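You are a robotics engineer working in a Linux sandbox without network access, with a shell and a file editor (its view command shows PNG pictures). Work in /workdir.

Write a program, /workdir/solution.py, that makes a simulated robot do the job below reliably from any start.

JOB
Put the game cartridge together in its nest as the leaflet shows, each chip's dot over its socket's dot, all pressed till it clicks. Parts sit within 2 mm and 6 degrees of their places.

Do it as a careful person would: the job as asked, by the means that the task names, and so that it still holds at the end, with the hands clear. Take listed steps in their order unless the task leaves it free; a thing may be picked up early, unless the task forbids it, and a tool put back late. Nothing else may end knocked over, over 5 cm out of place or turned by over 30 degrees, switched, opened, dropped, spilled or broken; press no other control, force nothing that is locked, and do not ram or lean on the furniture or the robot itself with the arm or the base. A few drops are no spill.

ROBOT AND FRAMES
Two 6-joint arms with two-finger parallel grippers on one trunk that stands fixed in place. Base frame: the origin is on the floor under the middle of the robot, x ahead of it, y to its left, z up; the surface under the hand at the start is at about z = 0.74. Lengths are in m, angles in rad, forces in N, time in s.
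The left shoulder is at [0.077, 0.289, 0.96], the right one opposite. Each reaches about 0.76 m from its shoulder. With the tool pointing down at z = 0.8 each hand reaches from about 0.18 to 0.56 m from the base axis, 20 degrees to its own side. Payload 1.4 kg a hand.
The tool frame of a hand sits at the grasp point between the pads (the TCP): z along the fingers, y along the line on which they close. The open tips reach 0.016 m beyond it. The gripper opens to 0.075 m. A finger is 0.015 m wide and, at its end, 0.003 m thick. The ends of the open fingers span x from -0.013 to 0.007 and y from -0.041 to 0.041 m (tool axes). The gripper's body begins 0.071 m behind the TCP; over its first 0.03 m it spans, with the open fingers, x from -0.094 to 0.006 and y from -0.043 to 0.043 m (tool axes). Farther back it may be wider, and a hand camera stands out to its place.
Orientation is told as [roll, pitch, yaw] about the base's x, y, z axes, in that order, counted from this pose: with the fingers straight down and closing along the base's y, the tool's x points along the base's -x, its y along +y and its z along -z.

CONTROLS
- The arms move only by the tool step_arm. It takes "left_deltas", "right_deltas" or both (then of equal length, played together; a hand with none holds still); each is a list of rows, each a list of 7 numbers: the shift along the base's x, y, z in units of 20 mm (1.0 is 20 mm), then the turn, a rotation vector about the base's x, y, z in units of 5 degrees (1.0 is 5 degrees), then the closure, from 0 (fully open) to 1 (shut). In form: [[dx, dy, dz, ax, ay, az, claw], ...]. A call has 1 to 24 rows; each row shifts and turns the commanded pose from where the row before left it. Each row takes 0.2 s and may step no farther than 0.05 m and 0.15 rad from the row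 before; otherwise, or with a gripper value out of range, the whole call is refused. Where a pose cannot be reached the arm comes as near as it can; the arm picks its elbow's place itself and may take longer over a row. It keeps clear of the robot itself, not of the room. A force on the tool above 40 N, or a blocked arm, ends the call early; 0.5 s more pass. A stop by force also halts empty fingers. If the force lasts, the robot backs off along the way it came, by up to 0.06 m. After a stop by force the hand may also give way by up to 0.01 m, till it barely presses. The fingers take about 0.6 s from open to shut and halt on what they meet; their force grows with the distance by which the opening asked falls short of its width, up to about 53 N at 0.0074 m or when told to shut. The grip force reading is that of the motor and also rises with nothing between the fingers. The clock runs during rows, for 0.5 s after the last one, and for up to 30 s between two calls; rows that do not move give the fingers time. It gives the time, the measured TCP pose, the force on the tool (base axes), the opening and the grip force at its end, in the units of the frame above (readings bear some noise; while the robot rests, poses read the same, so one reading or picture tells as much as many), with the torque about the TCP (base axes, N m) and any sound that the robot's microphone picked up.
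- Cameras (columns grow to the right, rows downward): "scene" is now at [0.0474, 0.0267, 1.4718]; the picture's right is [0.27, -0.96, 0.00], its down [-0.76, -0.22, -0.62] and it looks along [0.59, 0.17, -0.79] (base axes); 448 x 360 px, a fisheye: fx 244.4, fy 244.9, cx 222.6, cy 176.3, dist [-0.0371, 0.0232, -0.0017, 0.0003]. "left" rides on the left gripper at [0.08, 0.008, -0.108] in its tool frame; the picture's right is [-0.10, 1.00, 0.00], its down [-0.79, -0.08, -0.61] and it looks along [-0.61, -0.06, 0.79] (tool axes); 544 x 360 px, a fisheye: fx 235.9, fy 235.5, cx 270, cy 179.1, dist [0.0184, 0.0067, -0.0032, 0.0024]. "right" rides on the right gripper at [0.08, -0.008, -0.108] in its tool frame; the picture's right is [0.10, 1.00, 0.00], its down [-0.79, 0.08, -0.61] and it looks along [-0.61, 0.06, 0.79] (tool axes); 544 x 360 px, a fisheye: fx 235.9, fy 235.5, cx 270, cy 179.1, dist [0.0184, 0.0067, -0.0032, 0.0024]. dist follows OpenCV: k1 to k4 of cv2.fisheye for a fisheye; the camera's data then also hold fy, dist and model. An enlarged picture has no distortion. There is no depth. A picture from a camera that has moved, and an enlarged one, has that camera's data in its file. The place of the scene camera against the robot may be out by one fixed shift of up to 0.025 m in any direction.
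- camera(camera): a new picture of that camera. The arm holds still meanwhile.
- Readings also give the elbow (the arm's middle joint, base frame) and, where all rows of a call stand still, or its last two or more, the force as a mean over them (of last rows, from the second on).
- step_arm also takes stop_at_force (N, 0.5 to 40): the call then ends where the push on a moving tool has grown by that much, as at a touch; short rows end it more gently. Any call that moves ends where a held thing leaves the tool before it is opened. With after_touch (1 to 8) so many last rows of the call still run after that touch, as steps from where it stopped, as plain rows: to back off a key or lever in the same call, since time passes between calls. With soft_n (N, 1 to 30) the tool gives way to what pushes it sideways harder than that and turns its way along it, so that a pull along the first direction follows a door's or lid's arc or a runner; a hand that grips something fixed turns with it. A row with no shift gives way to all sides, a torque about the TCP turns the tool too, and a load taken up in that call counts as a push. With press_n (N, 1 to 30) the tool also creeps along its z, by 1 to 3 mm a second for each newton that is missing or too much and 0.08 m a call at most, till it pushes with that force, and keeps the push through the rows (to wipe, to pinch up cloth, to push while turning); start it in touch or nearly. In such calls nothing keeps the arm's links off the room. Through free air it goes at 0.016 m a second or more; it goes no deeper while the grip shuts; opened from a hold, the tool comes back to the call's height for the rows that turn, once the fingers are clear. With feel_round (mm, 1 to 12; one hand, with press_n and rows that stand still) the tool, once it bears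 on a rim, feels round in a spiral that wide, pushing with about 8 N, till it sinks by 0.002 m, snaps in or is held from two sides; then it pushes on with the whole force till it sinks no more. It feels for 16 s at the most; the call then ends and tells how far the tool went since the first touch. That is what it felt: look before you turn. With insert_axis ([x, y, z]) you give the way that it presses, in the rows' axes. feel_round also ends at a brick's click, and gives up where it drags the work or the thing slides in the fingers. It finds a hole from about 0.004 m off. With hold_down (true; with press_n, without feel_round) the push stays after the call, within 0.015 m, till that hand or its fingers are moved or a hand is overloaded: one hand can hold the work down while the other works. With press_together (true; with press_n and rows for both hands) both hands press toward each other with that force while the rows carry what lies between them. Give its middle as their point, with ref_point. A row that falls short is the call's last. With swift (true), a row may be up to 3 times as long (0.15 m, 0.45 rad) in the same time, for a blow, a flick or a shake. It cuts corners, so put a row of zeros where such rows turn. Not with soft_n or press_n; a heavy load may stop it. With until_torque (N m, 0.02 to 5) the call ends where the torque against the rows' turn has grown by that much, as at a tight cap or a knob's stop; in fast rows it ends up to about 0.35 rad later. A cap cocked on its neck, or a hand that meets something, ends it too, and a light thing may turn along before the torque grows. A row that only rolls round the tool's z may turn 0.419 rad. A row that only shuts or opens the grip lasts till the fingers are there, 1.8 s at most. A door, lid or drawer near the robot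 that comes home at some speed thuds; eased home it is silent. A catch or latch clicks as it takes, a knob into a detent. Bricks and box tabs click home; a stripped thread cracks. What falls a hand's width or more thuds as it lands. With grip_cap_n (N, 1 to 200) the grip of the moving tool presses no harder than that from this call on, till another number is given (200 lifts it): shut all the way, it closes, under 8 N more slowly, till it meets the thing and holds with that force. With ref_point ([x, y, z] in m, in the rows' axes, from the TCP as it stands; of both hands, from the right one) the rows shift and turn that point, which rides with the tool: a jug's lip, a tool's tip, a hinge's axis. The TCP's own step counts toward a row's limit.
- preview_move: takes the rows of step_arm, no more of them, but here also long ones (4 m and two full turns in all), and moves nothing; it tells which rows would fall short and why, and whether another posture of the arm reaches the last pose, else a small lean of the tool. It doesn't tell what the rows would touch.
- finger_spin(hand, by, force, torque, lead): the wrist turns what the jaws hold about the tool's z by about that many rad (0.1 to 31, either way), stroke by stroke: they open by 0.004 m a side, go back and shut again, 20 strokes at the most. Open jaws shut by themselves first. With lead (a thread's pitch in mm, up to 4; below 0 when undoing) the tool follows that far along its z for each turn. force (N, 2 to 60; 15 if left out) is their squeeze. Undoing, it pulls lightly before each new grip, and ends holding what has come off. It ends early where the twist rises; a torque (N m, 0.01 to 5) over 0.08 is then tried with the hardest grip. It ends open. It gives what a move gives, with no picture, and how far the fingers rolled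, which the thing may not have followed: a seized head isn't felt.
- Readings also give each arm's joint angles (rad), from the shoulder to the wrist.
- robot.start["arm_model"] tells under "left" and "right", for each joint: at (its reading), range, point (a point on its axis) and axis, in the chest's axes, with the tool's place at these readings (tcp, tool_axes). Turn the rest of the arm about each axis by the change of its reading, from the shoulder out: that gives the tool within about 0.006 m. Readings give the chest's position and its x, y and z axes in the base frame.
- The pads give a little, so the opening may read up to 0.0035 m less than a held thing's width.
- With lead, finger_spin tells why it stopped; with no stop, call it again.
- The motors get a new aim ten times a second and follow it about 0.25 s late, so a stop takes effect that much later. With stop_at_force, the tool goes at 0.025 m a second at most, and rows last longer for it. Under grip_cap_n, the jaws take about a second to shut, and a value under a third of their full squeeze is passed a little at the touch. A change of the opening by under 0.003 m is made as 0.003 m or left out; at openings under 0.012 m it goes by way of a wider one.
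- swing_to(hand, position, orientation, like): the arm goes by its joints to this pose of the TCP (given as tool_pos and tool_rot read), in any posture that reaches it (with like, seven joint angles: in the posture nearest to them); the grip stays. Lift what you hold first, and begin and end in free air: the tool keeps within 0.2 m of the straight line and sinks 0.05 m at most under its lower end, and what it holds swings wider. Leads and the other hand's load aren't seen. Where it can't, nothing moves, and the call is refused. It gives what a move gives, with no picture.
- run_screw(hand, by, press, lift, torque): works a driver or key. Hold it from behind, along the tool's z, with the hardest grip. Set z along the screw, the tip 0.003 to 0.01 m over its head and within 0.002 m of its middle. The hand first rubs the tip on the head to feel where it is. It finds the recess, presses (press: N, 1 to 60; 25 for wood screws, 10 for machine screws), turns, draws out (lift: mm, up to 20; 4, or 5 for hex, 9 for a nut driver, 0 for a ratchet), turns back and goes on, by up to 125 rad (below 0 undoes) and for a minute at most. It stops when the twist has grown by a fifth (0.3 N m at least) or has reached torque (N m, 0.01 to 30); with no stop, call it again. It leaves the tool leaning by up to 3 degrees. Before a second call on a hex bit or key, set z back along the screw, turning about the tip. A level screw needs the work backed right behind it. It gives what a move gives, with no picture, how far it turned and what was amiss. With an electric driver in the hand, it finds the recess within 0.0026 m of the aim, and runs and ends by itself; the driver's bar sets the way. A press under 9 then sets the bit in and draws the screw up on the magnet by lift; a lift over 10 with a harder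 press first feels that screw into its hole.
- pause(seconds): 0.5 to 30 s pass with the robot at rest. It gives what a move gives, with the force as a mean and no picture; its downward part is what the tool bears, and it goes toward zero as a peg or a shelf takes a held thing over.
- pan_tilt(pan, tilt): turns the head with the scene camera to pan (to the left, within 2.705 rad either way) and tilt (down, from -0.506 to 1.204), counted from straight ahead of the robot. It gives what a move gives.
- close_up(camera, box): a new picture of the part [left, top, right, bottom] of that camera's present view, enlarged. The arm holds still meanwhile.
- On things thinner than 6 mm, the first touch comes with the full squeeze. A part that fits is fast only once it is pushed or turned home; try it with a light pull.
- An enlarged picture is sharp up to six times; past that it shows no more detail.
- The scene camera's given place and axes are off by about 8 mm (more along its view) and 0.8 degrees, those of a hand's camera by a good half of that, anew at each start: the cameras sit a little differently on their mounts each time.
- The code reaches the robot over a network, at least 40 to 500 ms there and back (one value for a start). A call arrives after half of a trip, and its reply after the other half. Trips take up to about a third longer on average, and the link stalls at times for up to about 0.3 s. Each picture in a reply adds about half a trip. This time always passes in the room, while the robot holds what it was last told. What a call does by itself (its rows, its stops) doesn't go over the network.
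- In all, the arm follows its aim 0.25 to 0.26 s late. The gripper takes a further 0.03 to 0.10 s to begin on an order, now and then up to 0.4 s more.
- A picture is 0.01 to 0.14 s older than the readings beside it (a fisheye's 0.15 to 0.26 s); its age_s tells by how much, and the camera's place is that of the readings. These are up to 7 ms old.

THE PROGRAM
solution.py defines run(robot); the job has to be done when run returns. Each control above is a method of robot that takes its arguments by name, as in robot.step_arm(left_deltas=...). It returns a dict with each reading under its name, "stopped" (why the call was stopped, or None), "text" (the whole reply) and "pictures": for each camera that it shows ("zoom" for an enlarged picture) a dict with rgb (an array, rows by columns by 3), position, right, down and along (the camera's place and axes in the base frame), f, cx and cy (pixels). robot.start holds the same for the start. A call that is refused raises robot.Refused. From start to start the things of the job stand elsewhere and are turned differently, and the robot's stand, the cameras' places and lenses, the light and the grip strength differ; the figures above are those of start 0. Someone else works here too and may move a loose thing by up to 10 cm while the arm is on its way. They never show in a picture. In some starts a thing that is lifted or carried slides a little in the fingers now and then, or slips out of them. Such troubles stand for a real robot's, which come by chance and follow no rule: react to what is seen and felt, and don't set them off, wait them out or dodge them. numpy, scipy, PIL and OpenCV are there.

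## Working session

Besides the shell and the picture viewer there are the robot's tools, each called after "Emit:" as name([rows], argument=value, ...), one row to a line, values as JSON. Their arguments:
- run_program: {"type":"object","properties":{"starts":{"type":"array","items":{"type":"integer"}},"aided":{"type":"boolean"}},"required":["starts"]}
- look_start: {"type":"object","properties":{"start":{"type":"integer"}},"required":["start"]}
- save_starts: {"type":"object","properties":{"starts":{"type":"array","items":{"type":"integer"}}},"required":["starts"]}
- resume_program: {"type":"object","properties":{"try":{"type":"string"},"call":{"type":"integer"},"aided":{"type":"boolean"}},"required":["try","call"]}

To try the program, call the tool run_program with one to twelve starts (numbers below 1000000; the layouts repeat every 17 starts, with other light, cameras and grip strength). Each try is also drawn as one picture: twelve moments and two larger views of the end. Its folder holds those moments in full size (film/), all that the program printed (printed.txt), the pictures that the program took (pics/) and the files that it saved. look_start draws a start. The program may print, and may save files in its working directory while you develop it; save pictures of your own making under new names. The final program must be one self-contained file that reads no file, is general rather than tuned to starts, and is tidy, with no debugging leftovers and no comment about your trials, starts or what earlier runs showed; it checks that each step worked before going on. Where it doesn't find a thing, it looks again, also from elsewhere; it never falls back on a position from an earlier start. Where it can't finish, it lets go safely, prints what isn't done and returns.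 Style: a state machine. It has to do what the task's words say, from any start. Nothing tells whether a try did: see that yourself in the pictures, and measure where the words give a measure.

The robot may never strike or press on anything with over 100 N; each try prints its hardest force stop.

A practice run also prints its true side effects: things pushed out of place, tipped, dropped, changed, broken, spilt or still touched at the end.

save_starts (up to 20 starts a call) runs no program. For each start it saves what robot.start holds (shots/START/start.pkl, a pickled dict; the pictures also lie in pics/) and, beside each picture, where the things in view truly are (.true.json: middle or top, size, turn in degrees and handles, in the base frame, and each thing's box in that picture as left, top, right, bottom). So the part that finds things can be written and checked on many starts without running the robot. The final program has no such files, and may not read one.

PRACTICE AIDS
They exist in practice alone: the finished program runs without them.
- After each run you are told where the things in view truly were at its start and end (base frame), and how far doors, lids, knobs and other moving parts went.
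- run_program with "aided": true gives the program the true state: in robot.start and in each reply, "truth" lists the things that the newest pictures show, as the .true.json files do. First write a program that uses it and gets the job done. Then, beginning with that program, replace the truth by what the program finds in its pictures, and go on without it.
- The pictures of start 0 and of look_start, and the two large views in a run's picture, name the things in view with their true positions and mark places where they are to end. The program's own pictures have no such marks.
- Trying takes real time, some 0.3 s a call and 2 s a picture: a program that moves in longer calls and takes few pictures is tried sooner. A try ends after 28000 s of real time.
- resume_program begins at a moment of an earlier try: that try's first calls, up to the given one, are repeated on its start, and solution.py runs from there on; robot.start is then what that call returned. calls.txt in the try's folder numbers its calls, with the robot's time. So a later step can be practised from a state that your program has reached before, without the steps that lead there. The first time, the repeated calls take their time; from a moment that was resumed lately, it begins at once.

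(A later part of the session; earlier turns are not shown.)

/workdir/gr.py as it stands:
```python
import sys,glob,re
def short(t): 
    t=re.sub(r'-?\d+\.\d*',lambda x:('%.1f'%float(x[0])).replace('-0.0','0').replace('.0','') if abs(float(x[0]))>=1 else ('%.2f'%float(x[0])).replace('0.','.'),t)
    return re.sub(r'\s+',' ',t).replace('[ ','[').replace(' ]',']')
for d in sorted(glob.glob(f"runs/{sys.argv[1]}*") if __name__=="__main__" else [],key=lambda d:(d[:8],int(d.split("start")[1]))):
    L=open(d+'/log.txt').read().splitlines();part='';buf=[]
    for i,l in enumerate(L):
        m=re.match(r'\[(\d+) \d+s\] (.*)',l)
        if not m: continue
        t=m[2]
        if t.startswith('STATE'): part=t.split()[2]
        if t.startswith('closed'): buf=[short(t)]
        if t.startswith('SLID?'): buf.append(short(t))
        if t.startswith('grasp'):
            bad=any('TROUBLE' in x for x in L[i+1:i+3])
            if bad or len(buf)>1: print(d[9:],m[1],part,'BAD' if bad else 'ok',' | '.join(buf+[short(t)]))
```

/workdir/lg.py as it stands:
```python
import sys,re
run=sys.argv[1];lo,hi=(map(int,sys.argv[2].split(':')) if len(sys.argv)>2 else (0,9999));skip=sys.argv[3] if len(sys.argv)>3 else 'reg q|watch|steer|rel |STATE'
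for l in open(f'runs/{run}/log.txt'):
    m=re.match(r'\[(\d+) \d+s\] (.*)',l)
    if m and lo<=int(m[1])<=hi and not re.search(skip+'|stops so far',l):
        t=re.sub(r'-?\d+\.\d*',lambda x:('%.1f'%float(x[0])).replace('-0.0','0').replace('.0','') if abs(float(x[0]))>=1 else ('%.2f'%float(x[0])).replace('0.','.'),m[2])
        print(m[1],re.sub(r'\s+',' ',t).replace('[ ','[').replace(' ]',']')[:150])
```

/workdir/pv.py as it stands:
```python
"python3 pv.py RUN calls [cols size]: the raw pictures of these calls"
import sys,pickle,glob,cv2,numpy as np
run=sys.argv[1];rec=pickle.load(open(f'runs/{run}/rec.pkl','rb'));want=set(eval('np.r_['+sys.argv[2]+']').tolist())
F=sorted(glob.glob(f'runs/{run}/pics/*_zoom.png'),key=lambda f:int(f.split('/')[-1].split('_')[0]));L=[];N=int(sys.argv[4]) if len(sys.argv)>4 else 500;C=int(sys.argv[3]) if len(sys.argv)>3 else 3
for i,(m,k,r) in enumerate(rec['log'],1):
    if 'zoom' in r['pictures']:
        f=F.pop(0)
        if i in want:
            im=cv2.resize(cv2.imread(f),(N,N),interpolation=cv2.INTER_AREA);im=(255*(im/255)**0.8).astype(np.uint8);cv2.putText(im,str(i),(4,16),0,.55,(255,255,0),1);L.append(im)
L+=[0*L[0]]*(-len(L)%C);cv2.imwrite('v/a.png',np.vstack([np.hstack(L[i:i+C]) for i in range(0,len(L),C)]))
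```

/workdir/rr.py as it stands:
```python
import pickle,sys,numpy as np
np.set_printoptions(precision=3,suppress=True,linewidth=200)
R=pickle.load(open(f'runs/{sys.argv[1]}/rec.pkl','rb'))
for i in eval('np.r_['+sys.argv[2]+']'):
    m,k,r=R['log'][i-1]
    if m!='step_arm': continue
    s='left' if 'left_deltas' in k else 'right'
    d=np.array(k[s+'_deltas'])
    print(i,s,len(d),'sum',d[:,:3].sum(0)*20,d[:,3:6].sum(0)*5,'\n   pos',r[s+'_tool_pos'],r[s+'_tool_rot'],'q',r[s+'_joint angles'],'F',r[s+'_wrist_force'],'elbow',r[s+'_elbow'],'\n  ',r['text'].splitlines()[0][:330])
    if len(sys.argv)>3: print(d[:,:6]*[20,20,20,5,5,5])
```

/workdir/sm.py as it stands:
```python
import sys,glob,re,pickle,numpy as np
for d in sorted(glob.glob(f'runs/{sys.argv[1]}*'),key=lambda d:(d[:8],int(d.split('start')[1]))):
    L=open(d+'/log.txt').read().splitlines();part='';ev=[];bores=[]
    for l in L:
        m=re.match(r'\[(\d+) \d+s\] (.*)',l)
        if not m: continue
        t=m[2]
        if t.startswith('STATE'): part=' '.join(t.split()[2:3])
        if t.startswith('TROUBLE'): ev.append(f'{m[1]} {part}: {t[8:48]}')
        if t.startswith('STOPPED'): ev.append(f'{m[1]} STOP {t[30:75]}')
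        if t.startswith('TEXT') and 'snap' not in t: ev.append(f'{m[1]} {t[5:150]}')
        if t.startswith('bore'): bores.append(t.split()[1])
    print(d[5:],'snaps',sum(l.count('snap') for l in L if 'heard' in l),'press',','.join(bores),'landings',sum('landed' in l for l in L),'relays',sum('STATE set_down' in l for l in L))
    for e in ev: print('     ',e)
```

```bash
cd /workdir && python3 sm.py 035
```

```text
035_start29 snaps 6 press 22,22,22,22,22,27 landings 7 relays 0
      271 coin: it is not in its seat
      337 left hand out of reach, approached as far as the arm can: row 4 (row 4: the arm would meet the robot's body; short by 0.003 m and 0.017 rad)
      338 left hand out of reach, approached as far as the arm can: row 1 (row 1: the arm would meet the robot's body; short by 0.008 m and 0.017 rad)
      338 front: the arm did not get there
      339 left hand out of reach, approached as far as the arm can: row 1 (row 1: the arm would meet the robot's body; short by 0.004 m and 0.017 rad)
      340 front: the arm did not get there
      341 left hand out of reach, approached as far as the arm can: row 1 (row 1: the arm would meet the robot's body; short by 0.004 m and 0.017 rad)
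      342 front: the arm did not get there
      352 left hand out of reach, approached as far as the arm can: row 4 (row 4: the arm would meet the robot's body; short by 0.003 m and 0.0 rad)
      353 front: the arm did not get there
      360 left hand out of reach, approached as far as the arm can: row 1 (row 1: the arm would meet the robot's body; short by 0.006 m and 0.017 rad)
      361 front: the arm did not get there
      362 left hand out of reach, approached as far as the arm can: row 1 (row 1: the arm would meet the robot's body; short by 0.005 m and 0.017 rad)
      363 left hand out of reach, approached as far as the arm can: row 1 (row 1: the arm would meet the robot's body; short by 0.013 m and 0.052 rad)
      363 front: the arm did not get there
035_start30 snaps 6 press 22,22,22,22,22,22 landings 7 relays 1
      55 board: it is not where it was expected
      297 coin: it is not in its seat
      426 front: the fingers did not take it well
035_start31 snaps 6 press 16,22,22,16,16,22 landings 11 relays 1
      395 tin: it slid in the fingers
      399 tin: it slid in the fingers
      401 tin: it slid in the fingers
      401 tin: no arm can bring it to its seat
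      418 tin: it is not where it was expected
      576 front: it is not in its seat
035_start32 snaps 6 press 22,22,22,16,22,22 landings 6 relays 1
      89 game: the hand's camera shows nothing known
035_start33 snaps 6 press 22,22,16,16,27,22,27 landings 8 relays 0
      190 lock: the fingers did not take it well
035_start34 snaps 6 press 22,22,22,22,22,27 landings 6 relays 0
      25 board: the fingers did not take it well
      241 coin: it is not in its seat
035_start35 snaps 6 press 22,22,22,22,22,27 landings 6 relays 0
035_start36 snaps 6 press 22,22,22,22,22,27 landings 7 relays 1
      356 tin: the fingers did not take it well
      381 tin: it slid in the fingers
      442 front: it is not where it was expected
035_start37 snaps 6 press 22,22,22,22,22,27 landings 6 relays 1
      32 board: the fingers did not take it well
      91 board: the fingers did not take it well
      115 STOP t hand): the held thing left the tool; the co
      115 board: the hand did not rise
035_start38 snaps 6 press 22,16,16,22,27,16,22 landings 14 relays 1
      67 board: the fingers did not take it well
      390 coin: it is not in its seat
035_start39 snaps 2 press 22,22,32 landings 8 relays 2
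      359 STOP  hand): the arm was blocked (hand on somethin
      362 lock: it is not in its seat
      383 lock: it is not where it was
      387 lock: it is not where it was expected
      390 lock: it is not where it was expected
      399 lock: it is nowhere on the tray
      407 lock: it is nowhere on the tray
      415 lock: it is nowhere on the tray
      423 lock: it is nowhere on the tray
      431 lock: it is nowhere on the tray
      439 lock: it is nowhere on the tray
      447 lock: it is nowhere on the tray
      455 lock: it is nowhere on the tray
      463 lock: it is nowhere on the tray
      471 lock: it is nowhere on the tray
      479 lock: it is nowhere on the tray
035_start40 snaps 5 press 22,22,22,16,22 landings 6 relays 1
      225 lock: the fingers did not take it well
      375 front: it is not where it was expected
      378 front: it is not where it was expected
      381 front: it is nowhere on the tray
      382 front: it is nowhere on the tray
      383 front: it is nowhere on the tray
      384 front: it is nowhere on the tray
      385 front: it is nowhere on the tray
      386 front: it is nowhere on the tray
      387 front: it is nowhere on the tray
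      388 front: it is nowhere on the tray
      389 front: it is nowhere on the tray
      390 front: it is nowhere on the tray
      391 front: it is nowhere on the tray
      392 front: it is nowhere on the tray
      393 front: it is nowhere on the tray
```

```bash
cd /workdir && cat pl.py; python3 lg.py 035_start40 335:9999 'reg q|steer|rel |through|back'
```

```text
"python3 pl.py RUN partword [skip] [max lines]: log lines while working on a part"
import sys,re
from gr import short
part='';n=0
for l in open(f'runs/{sys.argv[1]}/log.txt'):
    m=re.match(r'\[(\d+) \d+s\] (.*)',l)
    if not m: continue
    t=m[2]
    if t.startswith('STATE'): part=t
    if sys.argv[2] in part and not re.search(sys.argv[3] if len(sys.argv)>3 else 'reg q|steer|watch|STATE|back',t):
        print(m[1],short(t)[:140]);n+=1
        if n>=(int(sys.argv[4]) if len(sys.argv)>4 else 99): break
347 closed 17.1 [.38 .51 .13 -.24 .12 -.28] [.50 -.28 .20 -.00 -.00 -.11]
348 grasp .87 [.00 .26 .30 .61 -.04 .14] [.52 .23 -.10 -.87 .19 -.45]
350 watch 1 [.07 .00 .03 -.02 .41 .02]
350 STATE carry tin shield
353 watch .90 [.09 .00 .03 -.02 .64 .03]
353 STATE insert tin shield
355 watch 1 [.00 .00 -.01 -.02 .14 .03]
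357 watch .95 [.01 .00 -.01 -.04 .25 .05]
360 watch .97 [.02 .00 -.00 -.04 .31 .05]
362 watch 1 [.03 .00 -.00 -.02 .44 .02]
362 before [-.16 .04 1.2 -.22 .48 1]
365 TEXT heard: snap
365 bore 22 [.50, .80, 19]
368 let go 6.4
369 STATE inspect tin shield
370 rest 1 [.20 -.14 .27 -1.7 -1.2 .44] True
370 STATE next_part tin shield
370 STATE locate front shell
375 found False
375 tilted .28 .32 7.9 [51.4 269.9 .91]
375 seek 55 .32 [51.4 269.9 .91 90 7.9]
375 found False
375 TROUBLE it is not where it was expected
375 STATE locate front shell
378 found False
378 tilted .52 .51 .63 [66.9 291.3 -6.8]
378 seek 55 .52 [67.3 291.8 -8 41 .02]
378 found False
378 TROUBLE it is not where it was expected
378 STATE locate front shell
378 STATE search front shell
381 TROUBLE it is nowhere on the tray
381 STATE locate front shell
381 STATE search front shell
382 TROUBLE it is nowhere on the tray
382 STATE locate front shell
382 STATE search front shell
383 TROUBLE it is nowhere on the tray
383 STATE locate front shell
383 STATE search front shell
384 TROUBLE it is nowhere on the tray
384 STATE locate front shell
384 STATE search front shell
385 TROUBLE it is nowhere on the tray
385 STATE locate front shell
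385 STATE search front shell
386 TROUBLE it is nowhere on the tray
386 STATE locate front shell
386 STATE search front shell
387 TROUBLE it is nowhere on the tray
387 STATE locate front shell
387 STATE search front shell
388 TROUBLE it is nowhere on the tray
388 STATE locate front shell
388 STATE search front shell
389 TROUBLE it is nowhere on the tray
389 STATE locate front shell
389 STATE search front shell
390 TROUBLE it is nowhere on the tray
390 STATE locate front shell
390 STATE search front shell
391 TROUBLE it is nowhere on the tray
391 STATE locate front shell
391 STATE search front shell
392 TROUBLE it is nowhere on the tray
392 STATE locate front shell
392 STATE search front shell
393 TROUBLE it is nowhere on the tray
393 STATE withdraw front shell
393 STATE report front shell
```

```bash
cd /workdir && python3 pv.py 035_start40 3,4,372,373,374,375,377,378,381 3 480; python3 lg.py 035_start40 0:12 'steer'
```

```text
0 STATE survey None
5  reg q .91 1139 [.06 .34 .55 -.51 -.18 -.19] sd [15 15 15]
6 through 26 .21
6 through 12 .59
6 through 24 .70
6 STATE calibrate None
8 mount .76
9  reg q .86 1161 [-9.6 -15.4 -1.2 -1.1 2.3 4.4] sd [23.3 22.8 14.1]
12 mount .83
```

View /workdir/v/a.png

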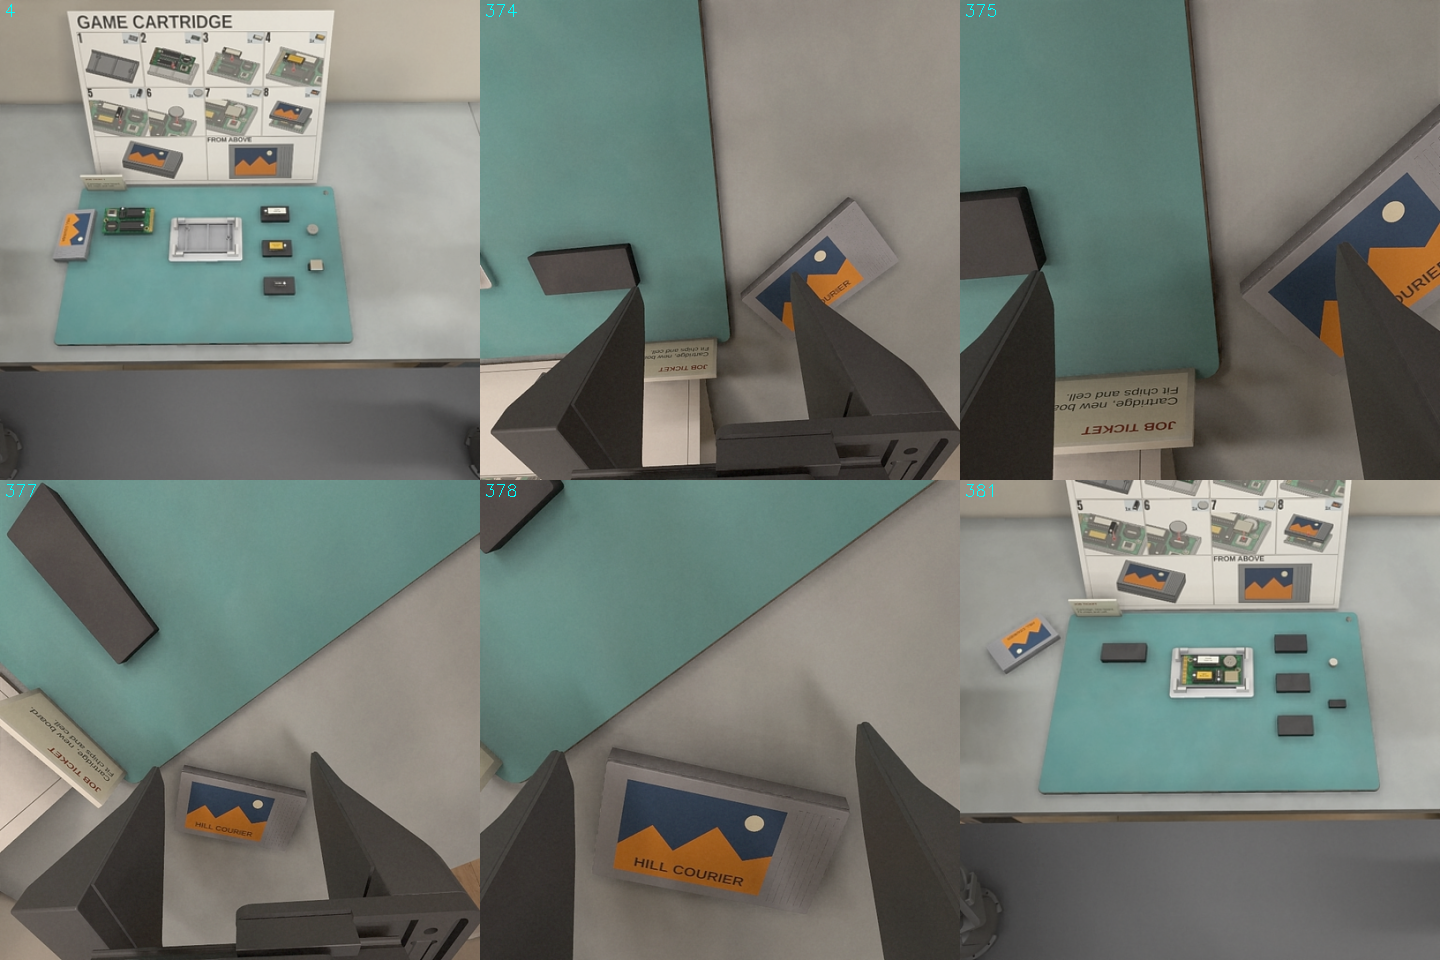

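```bash
cd /workdir && python3 lg.py 035_start39 290:400 'reg q|rel |through|back|STATE'
```

```text
290 watch .62 [-.01 -.01 -.01 .05 .02 -.08]
292 watch .65 [.06 -.02 .00 -.00 .25 .01]
292 steer [-.25 -.43 -2.9 -.32 .21 .01] 1.5 2.8
294 watch .66 [.06 -.01 .00 -.01 .21 .02]
294 steer [-1.1 -.06 -2.6 -.14 1 1.3] 1.3 1.8
297 watch .60 [.03 -.00 .00 -.03 .06 .06]
297 steer [-.97 .28 -2.8 .13 1.1 1.6] 1.4 1.4
299 watch .73 [.01 -.01 -.00 .04 .09 -.05]
299 landed [.37 .30 3 .08 -.75 -1.5] 27.2 2.3
301 watch .66 [.04 -.01 -.00 -.02 .18 .03]
303 watch .71 [-.01 -.01 -.00 .01 -.01 -.01]
303 steer [.86 -.59 -.54 .04 -.02 .15] .97 2.8
306 watch .69 [.01 -.00 -.00 .00 .03 -.01]
306 steer [-.56 .41 -.11 .33 1 1.7] .38 1.7
309 watch .70 [.02 -.00 -.00 -.01 .11 .00]
309 steer [-.21 -.11 .13 .10 .66 .89] .41 .78
311 watch .67 [-.11 .03 -.02 .02 -.38 -.00]
311 landed [.25 -.98 2.9 -.72 -.54 -.82] 47.6 3.5
313 watch .64 [.04 .01 .03 .04 .03 -.06]
315 watch .66 [.11 -.01 .03 -.02 .26 .02]
315 steer [-.73 -2.1 -2 -.33 .15 -.09] 1.6 5.4
317 watch .70 [.11 -.00 .03 -.01 .27 .03]
317 steer [-1.7 -.95 -2.6 .01 1.2 1.7] 1.6 4
319 watch .64 [.11 -.00 .03 -.00 .26 .03]
319 steer [-1.2 .31 -3.1 .42 1.1 2.1] 1.5 1.7
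321 watch .76 [-.00 .02 .02 .05 -.16 -.06]
321 landed [1.3 -1.3 3.9 -.85 -.98 -2] 128 2.6
323 SLID? .55 [.59, .46, .47, .46, .47] .76
323 watch .55 [.04 -.06 .01 .01 -.03 -.01]
325 SLID? .57 [.61, .32, .40, .61, .19] .72
325 watch .57 [.06 -.04 .02 -.04 .07 .06]
325 steer [-1.9 1.5 -3 .23 .51 .06] 1.4 3.3
327 watch .64 [.10 -.04 .02 -.02 .27 .04]
327 steer [-1.6 .13 -2.5 -.41 -.50 -1.8] 1.8 2.4
329 watch .65 [.10 -.03 .02 -.03 .29 .05]
329 steer [-.93 .24 -2.5 -.39 -.91 -2.6] 1.7 1.7
331 watch .63 [.05 -.04 .01 -.04 .07 .07]
331 landed [-.20 .97 2.6 .33 1.2 2.7] 8.6 2.2
333 watch .58 [.05 -.02 -.00 -.02 .22 .03]
335 watch .62 [.06 -.02 -.00 -.01 .24 .01]
335 steer [-1.6 .85 -5.1 .20 .33 .01] .65 2
337 watch .71 [.03 -.01 -.00 .01 .16 -.01]
337 steer [-.10 -.02 -.33 .03 -.05 .11] .22 .22
339 watch .72 [.01 .00 -.00 .01 .07 .00]
339 landed [.02 .31 2.7 -.08 .14 -.19] 18.5 2.1
341 let go 10.1
343 rest .78 [-.07 .02 2.2 -.11 .73 .15] False
348 steer [-1.6 1.2 -1.9 .32 .19 .14] .74 1.5
351 steer [-.67 1.4 -.79 .95 .28 -1.5] .75 1.4
353 steer [-.18 .22 -.81 1.2 .38 -3.1] .72 .73
359 STOPPED stopped in row 3 (left hand): the arm was blocked (hand on something outside); the commanded pose is now the measured one
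359 bore 32 [-2.2, .80, 5.1]
362 rest .30 [.15 -.26 .29 -.02 .05 -.17] False
362 TROUBLE it is not in its seat
367 tilted .50 .60 8.9 [-15.5 -3.6 21.7]
367 seek 12 .60 [-15.5 -3.6 21.7 81.4 8.9]
367 found False
367 tilted .50 .75 14.7 [-14.6 -6.4 17.4]
367 seek 55 .75 [-14.6 -6.4 17.4 87 14.7]
367 found [-14.6 -6.4 17.4 87 14.7]
367 route left 20.1 -93 20 True [-12.8 -11.2 14.1] -90.1
371 steer [3 -1.9 3.2 -1.2 -.80 .16] .44 2.5
374 steer [-.63 -2.8 1.2 .90 -.69 .32] .58 1.6
377 steer [-3.6 -.06 1.3 -1.1 -7.8 -.77] .00 4
379 steer [2.2 2.5 -2.9 1.6 -1.6 -.26] .23 2.3
381 steer [1.4 .09 -.94 2.9 7.6 1.3] .30 3.4
383 TROUBLE it is not where it was
387 tilted .44 .59 9.7 [-18.8 -6.1 18.5]
387 seek 12 .59 [-18.8 -6.1 18.5 80.8 9.7]
387 found False
387 tilted .45 .60 6.9 [-27 5.9 21.4]
387 seek 55 .60 [-27 5.9 21.4 174.3 6.9]
387 found False
387 TROUBLE it is not where it was expected
390 tilted .43 .60 20 [-21.3 -7.9 20.4]
390 seek 12 .60 [-21.3 -7.9 20.4 88.2 20]
390 found False
390 tilted .43 .60 20 [-21.3 -7.9 20.4]
390 seek 55 .60 [-21.3 -7.9 20.4 88.2 20]
390 found False
390 TROUBLE it is not where it was expected
399 TROUBLE it is nowhere on the tray
```

```bash
cd /workdir && cat rz.py | head -30; python3 pv.py 035_start39 339,343,353,362,367,390 3 500; python3 rr.py 035_start39 353:361
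```

```text
"python3 rz.py RUN sol calls partindex [half mm] [cols]: zoomed crops round a part, raw and with overlay"
import sys,pickle,glob,cv2,numpy as np,importlib.util,io,contextlib
run=sys.argv[1];rec=pickle.load(open(f'runs/{run}/rec.pkl','rb'))
spec=importlib.util.spec_from_file_location('sol',sys.argv[2]);S=importlib.util.module_from_spec(spec);spec.loader.exec_module(S)
want=set(eval('np.r_['+sys.argv[3]+']').tolist());K=int(sys.argv[4]);H=float(sys.argv[5]) if len(sys.argv)>5 else 18;ims={};N=int(sys.argv[7]) if len(sys.argv)>7 else 380
FILES=sorted(glob.glob(f'runs/{run}/pics/*_zoom.png'),key=lambda f:int(f.split('/')[-1].split('_')[0]))
class End(BaseException):pass
class Rep:
    start=rec['start'];Refused=RuntimeError;k=0
    def __getattr__(s,m):
        def call(**kw):
            if s.k>=len(rec['log']) or s.k>max(want): raise End
            mm,_,r=rec['log'][s.k];s.k+=1
            if mm!=m: print('diverged',s.k,m,mm,file=sys.stderr);raise End
            r=dict(r);r['pictures']={c:{**p,'rgb':cv2.imread(FILES.pop(0))[...,::-1].copy()} for c,p in r['pictures'].items()}
            return r
        return call
def hook(b,v):
    p=b.parts[K]
    if S.STATE['n'] in want and p.pose is not None:
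        c=v.project(p.top);h=H*v.focal/np.linalg.norm(p.top-v.camera[:3,3]);k=N/(2*h)
        im=cv2.warpAffine(v.rgb,np.array([[k,0,N/2-k*c[0]],[0,k,N/2-k*c[1]]]),(N,N),flags=cv2.INTER_CUBIC)
        im=(255*(im/255)**0.75).astype(np.uint8)[...,::-1].copy()
        for q in (v.project(b.edges_of(v,p.shape,p.pose).points)-c)*k+N/2: cv2.circle(im,(int(q[0]*16),int(q[1]*16)),14,(0,0,255),-1,cv2.LINE_AA,4)
        cv2.putText(im,str(S.STATE['n']),(4,16),0,.5,(255,255,0),1);ims[S.STATE['n']]=im
S.STATE['draw']=hook
if hasattr(S.Hands,'take_best'):
    tb=S.Hands.take_best
    def g(self,*a):
        f=tb(self,*a);hook(self.bench,S.STATE['view']);return f
354 left 5 sum [ -5.069   3.949 -19.766] [ 1.458  1.8   -0.508] 
   pos [0.5021, 0.0019, 0.7873] [0.011, 0.131, -2.581] q [0.71, 1.127, 0.0, 0.894, 1.07, 1.693, -1.874] F [-3.5, 3.5, 2.9] elbow [0.256, 0.1321, 1.073] 
   time_s: 385.4
355 left 3 sum [-15.682   2.351 -20.098] [-0.556  4.26   0.092] 
   pos [0.5011, 0.0012, 0.7859] [0.01, 0.124, -2.581] q [0.71, 1.129, 0.0, 0.897, 1.068, 1.686, -1.874] F [0.3, -0.1, 7.8] elbow [0.2561, 0.1312, 1.073] 
   time_s: 386.6
356 left 3 sum [-23.39    6.685 -34.754] [0.603 6.036 0.316] 
   pos [0.4994, 0.0009, 0.7826] [0.01, 0.117, -2.582] q [0.71, 1.129, 0.0, 0.904, 1.063, 1.679, -1.874] F [0.5, -1.4, 15.8] elbow [0.2561, 0.1312, 1.073] 
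   time_s: 387.8
357 left 3 sum [-19.805   6.666 -25.998] [0.433 4.474 0.376] 
   pos [0.4983, 0.0005, 0.7812] [0.01, 0.115, -2.583] q [0.712, 1.127, 0.0, 0.915, 1.056, 1.677, -1.874] F [-2.1, 1.4, 22.0] elbow [0.2561, 0.1312, 1.073] 
   time_s: 388.9
358 left 3 sum [-16.876   5.927 -19.225] [0.478 3.554 0.384] 
   pos [0.4962, 0.0015, 0.7783] [0.003, 0.112, -2.585] q [0.712, 1.129, 0.0, 0.922, 1.054, 1.676, -1.874] F [-0.2, 0.5, 25.9] elbow [0.2561, 0.1312, 1.073] 
   time_s: 390.1
359 left 3 sum [-18.164   7.455 -18.599] [0.654 3.686 0.41 ] 
   pos [0.5006, 0.0005, 0.7853] [0.023, 0.126, -2.582] q [0.712, 1.114, 0.0, 0.929, 1.04, 1.684, -1.874] F [-2.2, 0.8, 5.1] elbow [0.255, 0.132, 1.0771] 
   time_s: 391.3
360 left 3 sum [ 1.442 -1.25   2.669] [-0.333 -0.389 -0.028] 
   pos [0.5006, 0.0004, 0.7871] [0.021, 0.131, -2.581] q [0.712, 1.114, 0.0, 0.923, 1.045, 1.689, -1.874] F [-3.6, 4.0, 2.4] elbow [0.254, 0.132, 1.0773] 
   time_s: 392.4
```

View /workdir/v/a.png

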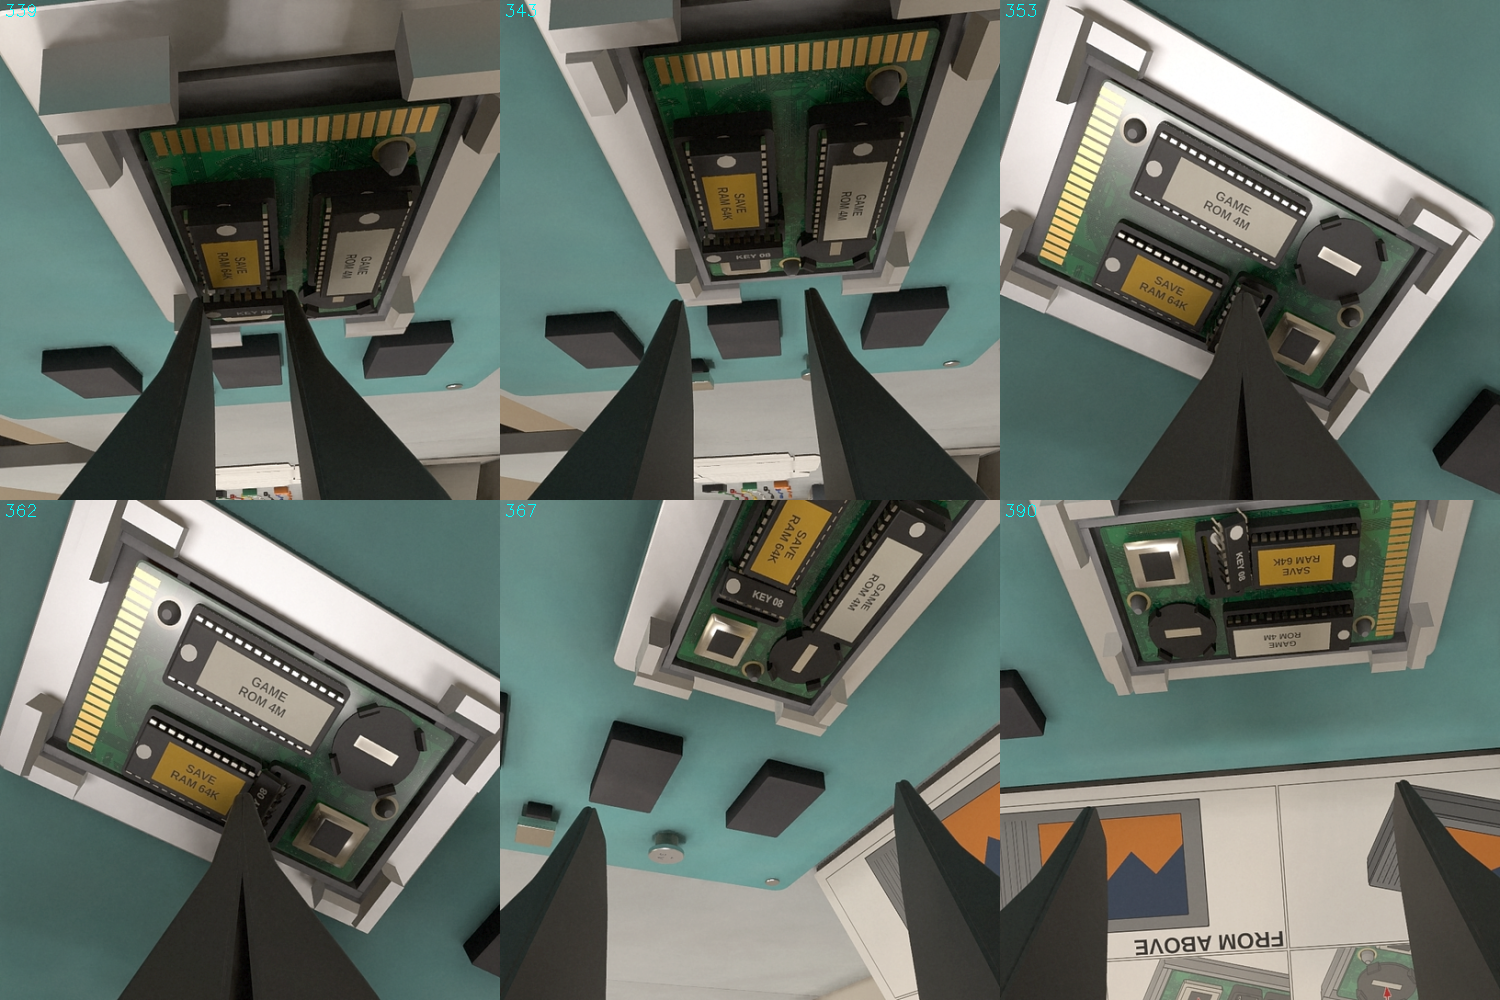

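```bash
cd /workdir && grep -l "feel_round" *.py src*/*.py runs/*/calls.txt runs/*/*.py 2>/dev/null | head; python3 rz.py 035_start39 sol035.py 297,299,309,311,331,337,339,343,353,362,367,390 3 16 4 380; ls v
```

```text
fr.py
runs/014_start8/solution.py
runs/015_start8/solution.py
runs/016_start8/solution.py
a.png
a3.png
a5.png
b.png
b1.png
b2.png
b3.png
scenes.png
```

```bash
cd /workdir && python3 - <<'E'
import glob,re,collections
from gr import short
for d in sorted(glob.glob('runs/02[24]_*')+glob.glob('runs/035_*'),key=lambda d:int(d.split('start')[1])%17):
    part='';pitch=None;out=collections.OrderedDict()
    for l in open(d+'/log.txt'):
        m=re.match(r'\[(\d+) \d+s\] (.*)',l)
        if not m: continue
        t=m[2]
        if t.startswith('STATE'): part=t.split()[2][:2]
        if t.startswith('route'): w=t.split(); pitch=f'{w[1][0]}{float(w[2]):.0f}p{float(w[4]):.0f}'
        if t.startswith('landed'): out[part+':'+pitch]=out.get(part+':'+pitch,0)+1
    print(int(d.split('start')[1])%17,d[5:],' '.join(f'{k}'+('*'*(v-1)) for k,v in out.items() if k[:2] not in('bo','fr') or v>1))
E
```

```text
0 024_start17 ga:r40p-0 sa:r16p-5 lo:l20p-0 co:r20p-0 ti:r18p-0
0 035_start34 ga:r40p-0 sa:r16p-5 lo:l20p-0 co:r20p-0
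1 024_start18 bo:l51p-0* ga:l16p-0 sa:l16p-10 lo:l20p-0 co:l20p-0 ti:r18p10
1 035_start35 ga:l16p-0 sa:l16p-5 lo:l20p-0 co:l20p-0
2 024_start19 ga:r16p15 sa:r16p10 lo:l20p15 co:r20p10 ti:r18p-0
2 035_start36 ga:r40p20 sa:r16p10* lo:l20p15 co:r20p15
3 024_start20 
3 035_start37 ga:r40p10 sa:r16p-0 lo:r20p-15 co:r20p-0
4 022_start4 ga:r16p10 sa:r16p-0 lo:r20p-10 co:r20p-0 ti:r18p-0
4 024_start21 ga:r16p5* sa:r16p-0 lo:r20p-10 co:r20p-0 ti:r18p-0
4 035_start38 ga:r40p10*** sa:r16p5 lo:r20p-10 co:r20p-5**** ti:r18p-0
5 024_start22 ga:r40p30* sa:l16p15 lo:l20p30*** co:r20p-20 ti:r17p16*
5 035_start39 ga:r40p30 sa:l30p15 lo:l20p35****
6 022_start6 ga:r16p10 sa:l16p-0 lo:l20p-0 co:r20p5 ti:r18p-0
6 024_start23 ga:r40p10 sa:l16p-0 lo:l20p-0 co:r20p5 ti:r18p-0
6 035_start40 ga:r40p10* sa:l16p-0 lo:l20p15 co:r20p5
7 024_start24 ga:r40p-0* sa:r30p-15 lo:l20p-0 co:r20p-0 ti:r18p-0
8 024_start25 ga:l40p20 sa:l16p-0 lo:l20p-0 co:l20p20 ti:l18p15*
9 024_start26 ga:r40p25 sa:l16p-0 lo:l20p5 co:r20p15** ti:r18p10 ti:l18p-0
10 024_start27 bo:l51p-0* ga:l16p10 sa:l16p-5 lo:l20p-0 co:l20p-10 ti:l18p10
10 022_start10 ga:l40p10 sa:l16p-5 lo:l20p-0 co:l20p-5*** ti:l18p10
11 024_start28 ga:r40p15** sa:r16p5 lo:l20p25 co:r20p5 ti:r18p-0**
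11 022_start11 ga:r40p15** sa:r16p5* lo:l20p25 co:r20p10* ti:r18p-0
12 022_start12 ga:r40p-0 sa:r16p-10 lo:r8p-0 co:r20p-0 ti:r18p-0
12 035_start29 ga:r40p-0 sa:r16p-10* lo:r8p-0 co:r20p-0
13 035_start30 ga:r16p-5 sa:r16p-0 lo:r20p-5 co:r20p-0*
14 022_start14 ga:r40p30 sa:l16p-0 lo:l20p25 co:r20p30 ti:l18p10
14 035_start31 ga:r40p35 sa:l16p-0 lo:l20p10 co:r20p25 ti:r18p25 fr:l58p10***
15 022_start15 ga:r16p10 sa:l16p-0 lo:l20p-0 co:r20p5 ti:r18p-0
15 035_start32 ga:r40p15 sa:l16p-0 lo:l20p-0 co:r20p5
16 022_start16 ga:r40p15 sa:r16p10 lo:l20p30 co:r20p10 ti:r18p10
16 035_start33 ga:r40p20 sa:r16p15 lo:l20p20* co:r20p15 ti:r18p5
```

View /workdir/v/a.png

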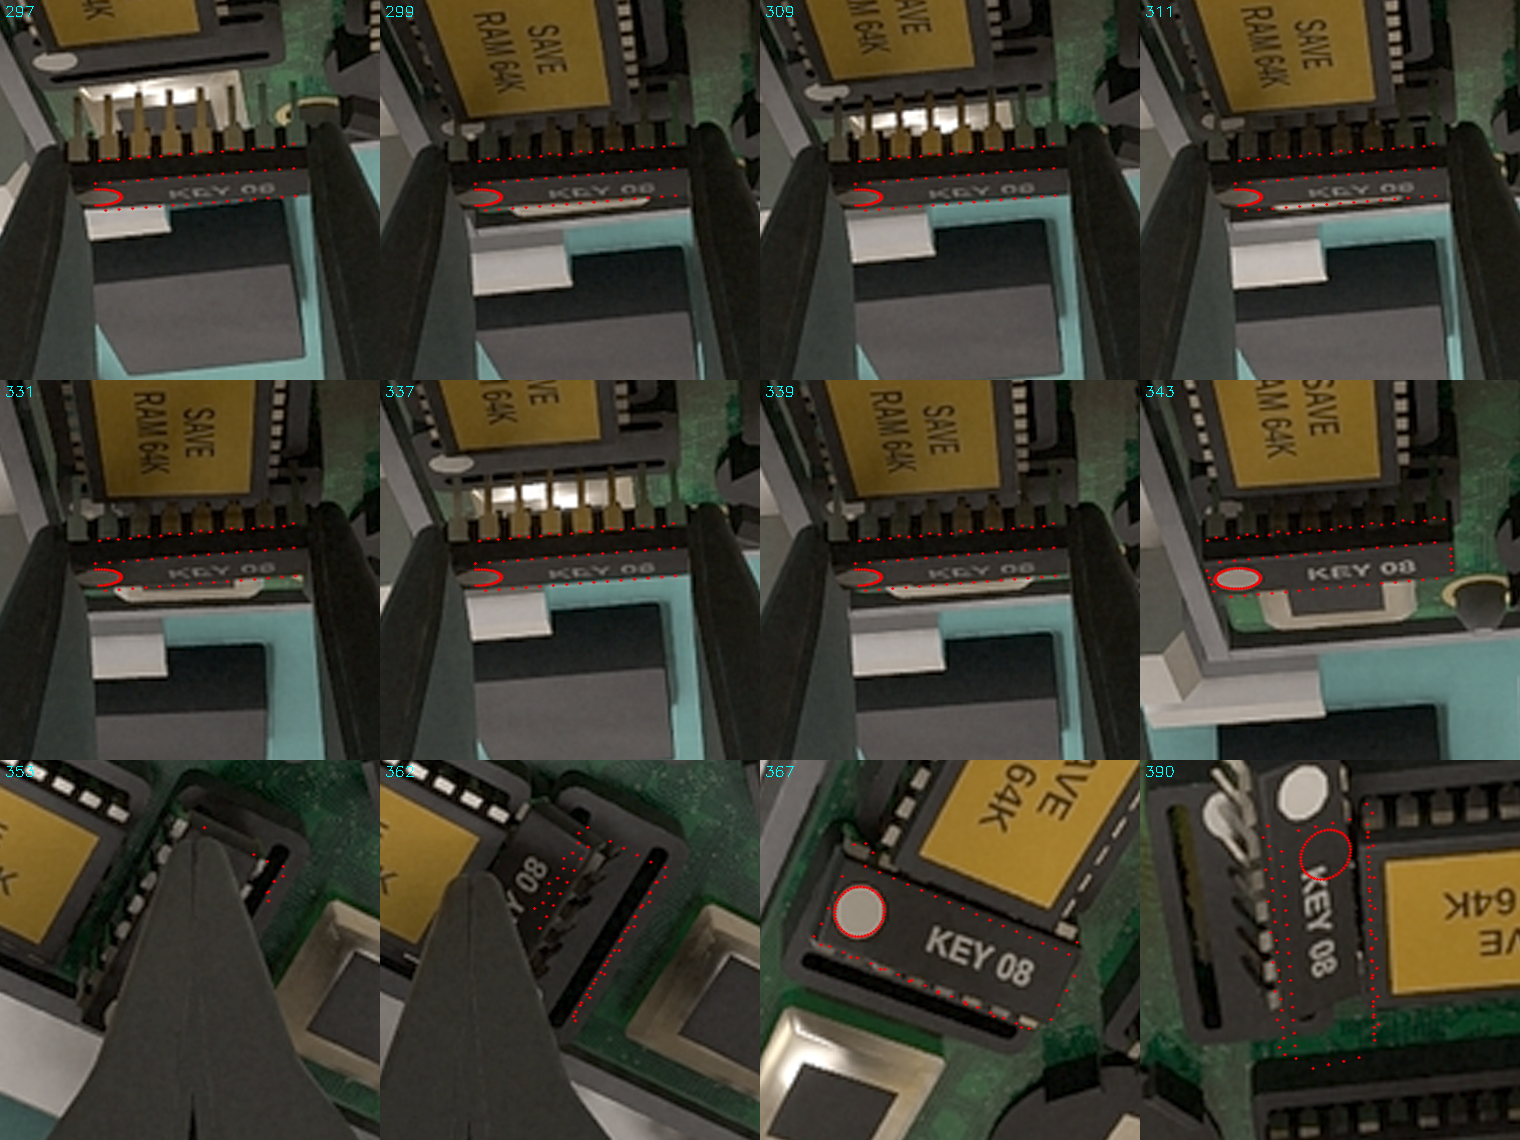

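```bash
cd /workdir && cat fr.py; grep -n "feel_round" runs/01[456]_start8/solution.py; for r in 014 015 016; do echo $r; cut -c1-260 runs/${r}_start8/printed.txt | tail -14; done
```

```text
def run(robot):
    job=handover(robot,RUN,CALL);part=job.part;arm=part.hand;seat=job.place
    def show(t):
        job.hands.watch(part);print(t,gap(part.pose,seat)*U,arm.reading[arm.side+'_wrist_force'],arm.snaps)
    show('before')
    arm.send([[0,0,0,0,0,0,1]]*2,press_n=6,feel_round=3,insert_axis=[0,0,-1])
    print([l for l in arm.reading['text'].splitlines() if not l.startswith(('left_','right_','chest','head'))])
    show('after')
runs/014_start8/solution.py:7:    r=robot.step_arm(left_deltas=[[0,0,0,0,0,0,1]]*2,press_n=10,feel_round=4,insert_axis=[0,0,-1])
runs/015_start8/solution.py:1766:    arm.send([[0,0,0,0,0,0,1]]*2,press_n=6,feel_round=3,insert_axis=[0,0,-1])
runs/016_start8/solution.py:1766:    arm.send([[0,0,0,0,0,0,1]]*2,press_n=6,feel_round=3,insert_axis=[0,0,-1])
014
right_tool_pos: [0.285, -0.3981, 0.9504]
right_tool_rot: [0.023, -0.091, -0.089]
right_wrist_force: [-0.5, 0.0, -0.3]
right_mean force: [0.15, -0.01, -0.04]
right_moment: [-0.02, -0.02, 0.0]
right_gripper_width: 0.0749
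right_finger_force: 0.2
right_joint angles: [-0.389, -0.009, 0.0, 1.939, 1.131, 1.524, -0.3]
right_elbow: [0.076, -0.3069, 1.224]
left joints allow a turn about the tool's z of: [1.047, -3.142]
the left tool went since the first touch: [-0.0001, -0.0012, -0.0012]
chest position: [-0.0003, 0.0002, 0.96]
chest axes: [[1.0, 0.0, 0.0002], [0.0, 1.0, 0.0], [-0.0002, 0.0, 1.0]]
head pan, tilt: [0.0, 1.079]
015
before [-0.93  0.53  4.17 -0.44  0.73 -0.44] [-0.7, 0.7, 2.3] 0
['time_s: 96.1', "left joints allow a turn about the tool's z of: [1.047, -3.142]", 'the left tool went since the first touch: [-0.0002, -0.0002, -0.0003]']
after [-0.62  0.12  4.02 -0.57 -1.37 -0.68] [1.6, -1.9, 7.7] 0
016
before [ 2.07 -3.36  3.86 -1.46 -0.25  0.09] [-0.3, 0.6, 4.8] 3
['time_s: 671.9', "left joints allow a turn about the tool's z of: [1.047, -3.142]", 'the left tool went since the first touch: [-0.0001, -0.0003, -0.0016]']
after [ 2.2  -4.17  2.65 -0.47 -1.07  0.04] [-4.2, 2.9, 5.3] 3
```

```bash
cd /workdir && python3 pl.py 035_start39 lock 'STATE|back|through|watch' 44
```

```text
263  reg q .81 1515 [.12 -.55 .56 -.01 -.35 -.18] sd [3.2 3.5 3.5]
264  reg q .97 506 [-.47 -.23 -.15 -.04 -.01 -.02] sd [.70 .80 .80]
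264 seek 12 .88 holder
264 found [-89.8 -125 10.2 179.6 .00]
264 route left 20.1 -.38 35 True [-12.9 -11.1 14.1] -90.1
267  reg q .73 1616 [-1.1 1.8 -1.5 .42 .34 -.56] sd [3.9 4 4.3]
269  reg q .72 1545 [-.90 -2.1 .71 -.24 -.12 -.11] sd [.90 .90 1.1]
269 steer [2.5 2.4 -2.7 .20 .00 .01] .69 2.2
271  reg q .72 1538 [.50 .41 -.29 .05 -.18 .24] sd [.90 .90 1.1]
271 steer [-1.3 -1 -1.8 .57 -.75 -.00] .71 1.2
274  reg q .71 1532 [.25 .15 -.39 .07 -.02 -.04] sd [.90 .90 1.1]
274 steer [.20 .22 -1.1 .74 -1.3 .57] .73 .75
276  reg q .69 1473 [2.3 1 1.6 -.26 .00 .29] sd [.90 .90 1.1]
276 steer [-2.5 -1.9 -.10 .39 -.32 -.35] .23 1.9
278  reg q .68 1500 [-.14 .87 -1.6 .09 .11 .06] sd [.90 .90 1.1]
278 steer [-1.4 -1.7 .91 .20 -.42 -.28] .24 1.9
280  reg q .66 1475 [-.48 -.37 -.52 .10 .09 -.28] sd [.90 .90 1.1]
280 steer [.87 .51 .34 -.04 .18 -.01] .22 .77
281 closed 19.3 [-.87 -.51 -.34 .04 -.18 .01] [.43 .15 .13 -.07 -.12 .42]
282  reg q .87 432 [.23 -.04 .24 -.00 -.09 .11] sd [.90 .90 1.1]
282 grasp .72 [-1.4 .31 -.44 -.17 -.67 .27] [1.1 -.71 .49 .15 .29 .28]
284  reg q .85 489 [-.60 .25 -1.5 .12 .13 .02] sd [.90 .90 1.1]
287  reg q .79 2009 [-.84 -1.6 3.6 -.25 -.24 .31] sd [5.8 6 6.6]
288  reg q .75 1835 [.08 -.39 .05 -.19 -.20 -.34] sd [.90 .90 1]
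290  reg q .74 1856 [-.40 .22 -.06 .03 .11 .01] sd [.90 .90 1]
292  reg q .73 1722 [.40 -.22 .66 -.04 -.10 .03] sd [.90 .90 1]
292 steer [-.25 -.43 -2.9 -.32 .21 .01] 1.5 2.8
294  reg q .69 1789 [.24 .85 -1.1 .08 .17 .23] sd [.90 .90 1]
294 steer [-1.1 -.06 -2.6 -.14 1 1.3] 1.3 1.8
297  reg q .70 1779 [.23 -.03 -.18 -.10 -.05 -.14] sd [.90 .90 1]
297 steer [-.97 .28 -2.8 .13 1.1 1.6] 1.4 1.4
299  reg q .72 1591 [.46 .33 .85 .03 -.09 .08] sd [.90 .90 1]
299 landed [.37 .30 3 .08 -.75 -1.5] 27.2 2.3
301  reg q .69 1758 [-.68 .36 -1.7 .01 .15 .03] sd [.90 .90 1]
303  reg q .73 1659 [-.27 -1.3 .33 .03 -.14 -.30] sd [.90 .90 1]
303 steer [.86 -.59 -.54 .04 -.02 .15] .97 2.8
306  reg q .69 1709 [-.03 .33 .81 -.05 .18 .33] sd [.90 .90 1]
306 steer [-.56 .41 -.11 .33 1 1.7] .38 1.7
309  reg q .71 1684 [.76 .35 -.22 .19 -.31 -.20] sd [.90 .90 1]
309 steer [-.21 -.11 .13 .10 .66 .89] .41 .78
311  reg q .64 1627 [-.11 -.86 1.1 -.19 .04 .05] sd [.90 .90 1]
311 landed [.25 -.98 2.9 -.72 -.54 -.82] 47.6 3.5
313  reg q .66 1801 [-.39 .61 -1.8 .15 .16 .16] sd [.90 .90 1]
315  reg q .67 1697 [1.2 1.4 1.3 -.14 -.06 .11] sd [.90 .90 1]
```

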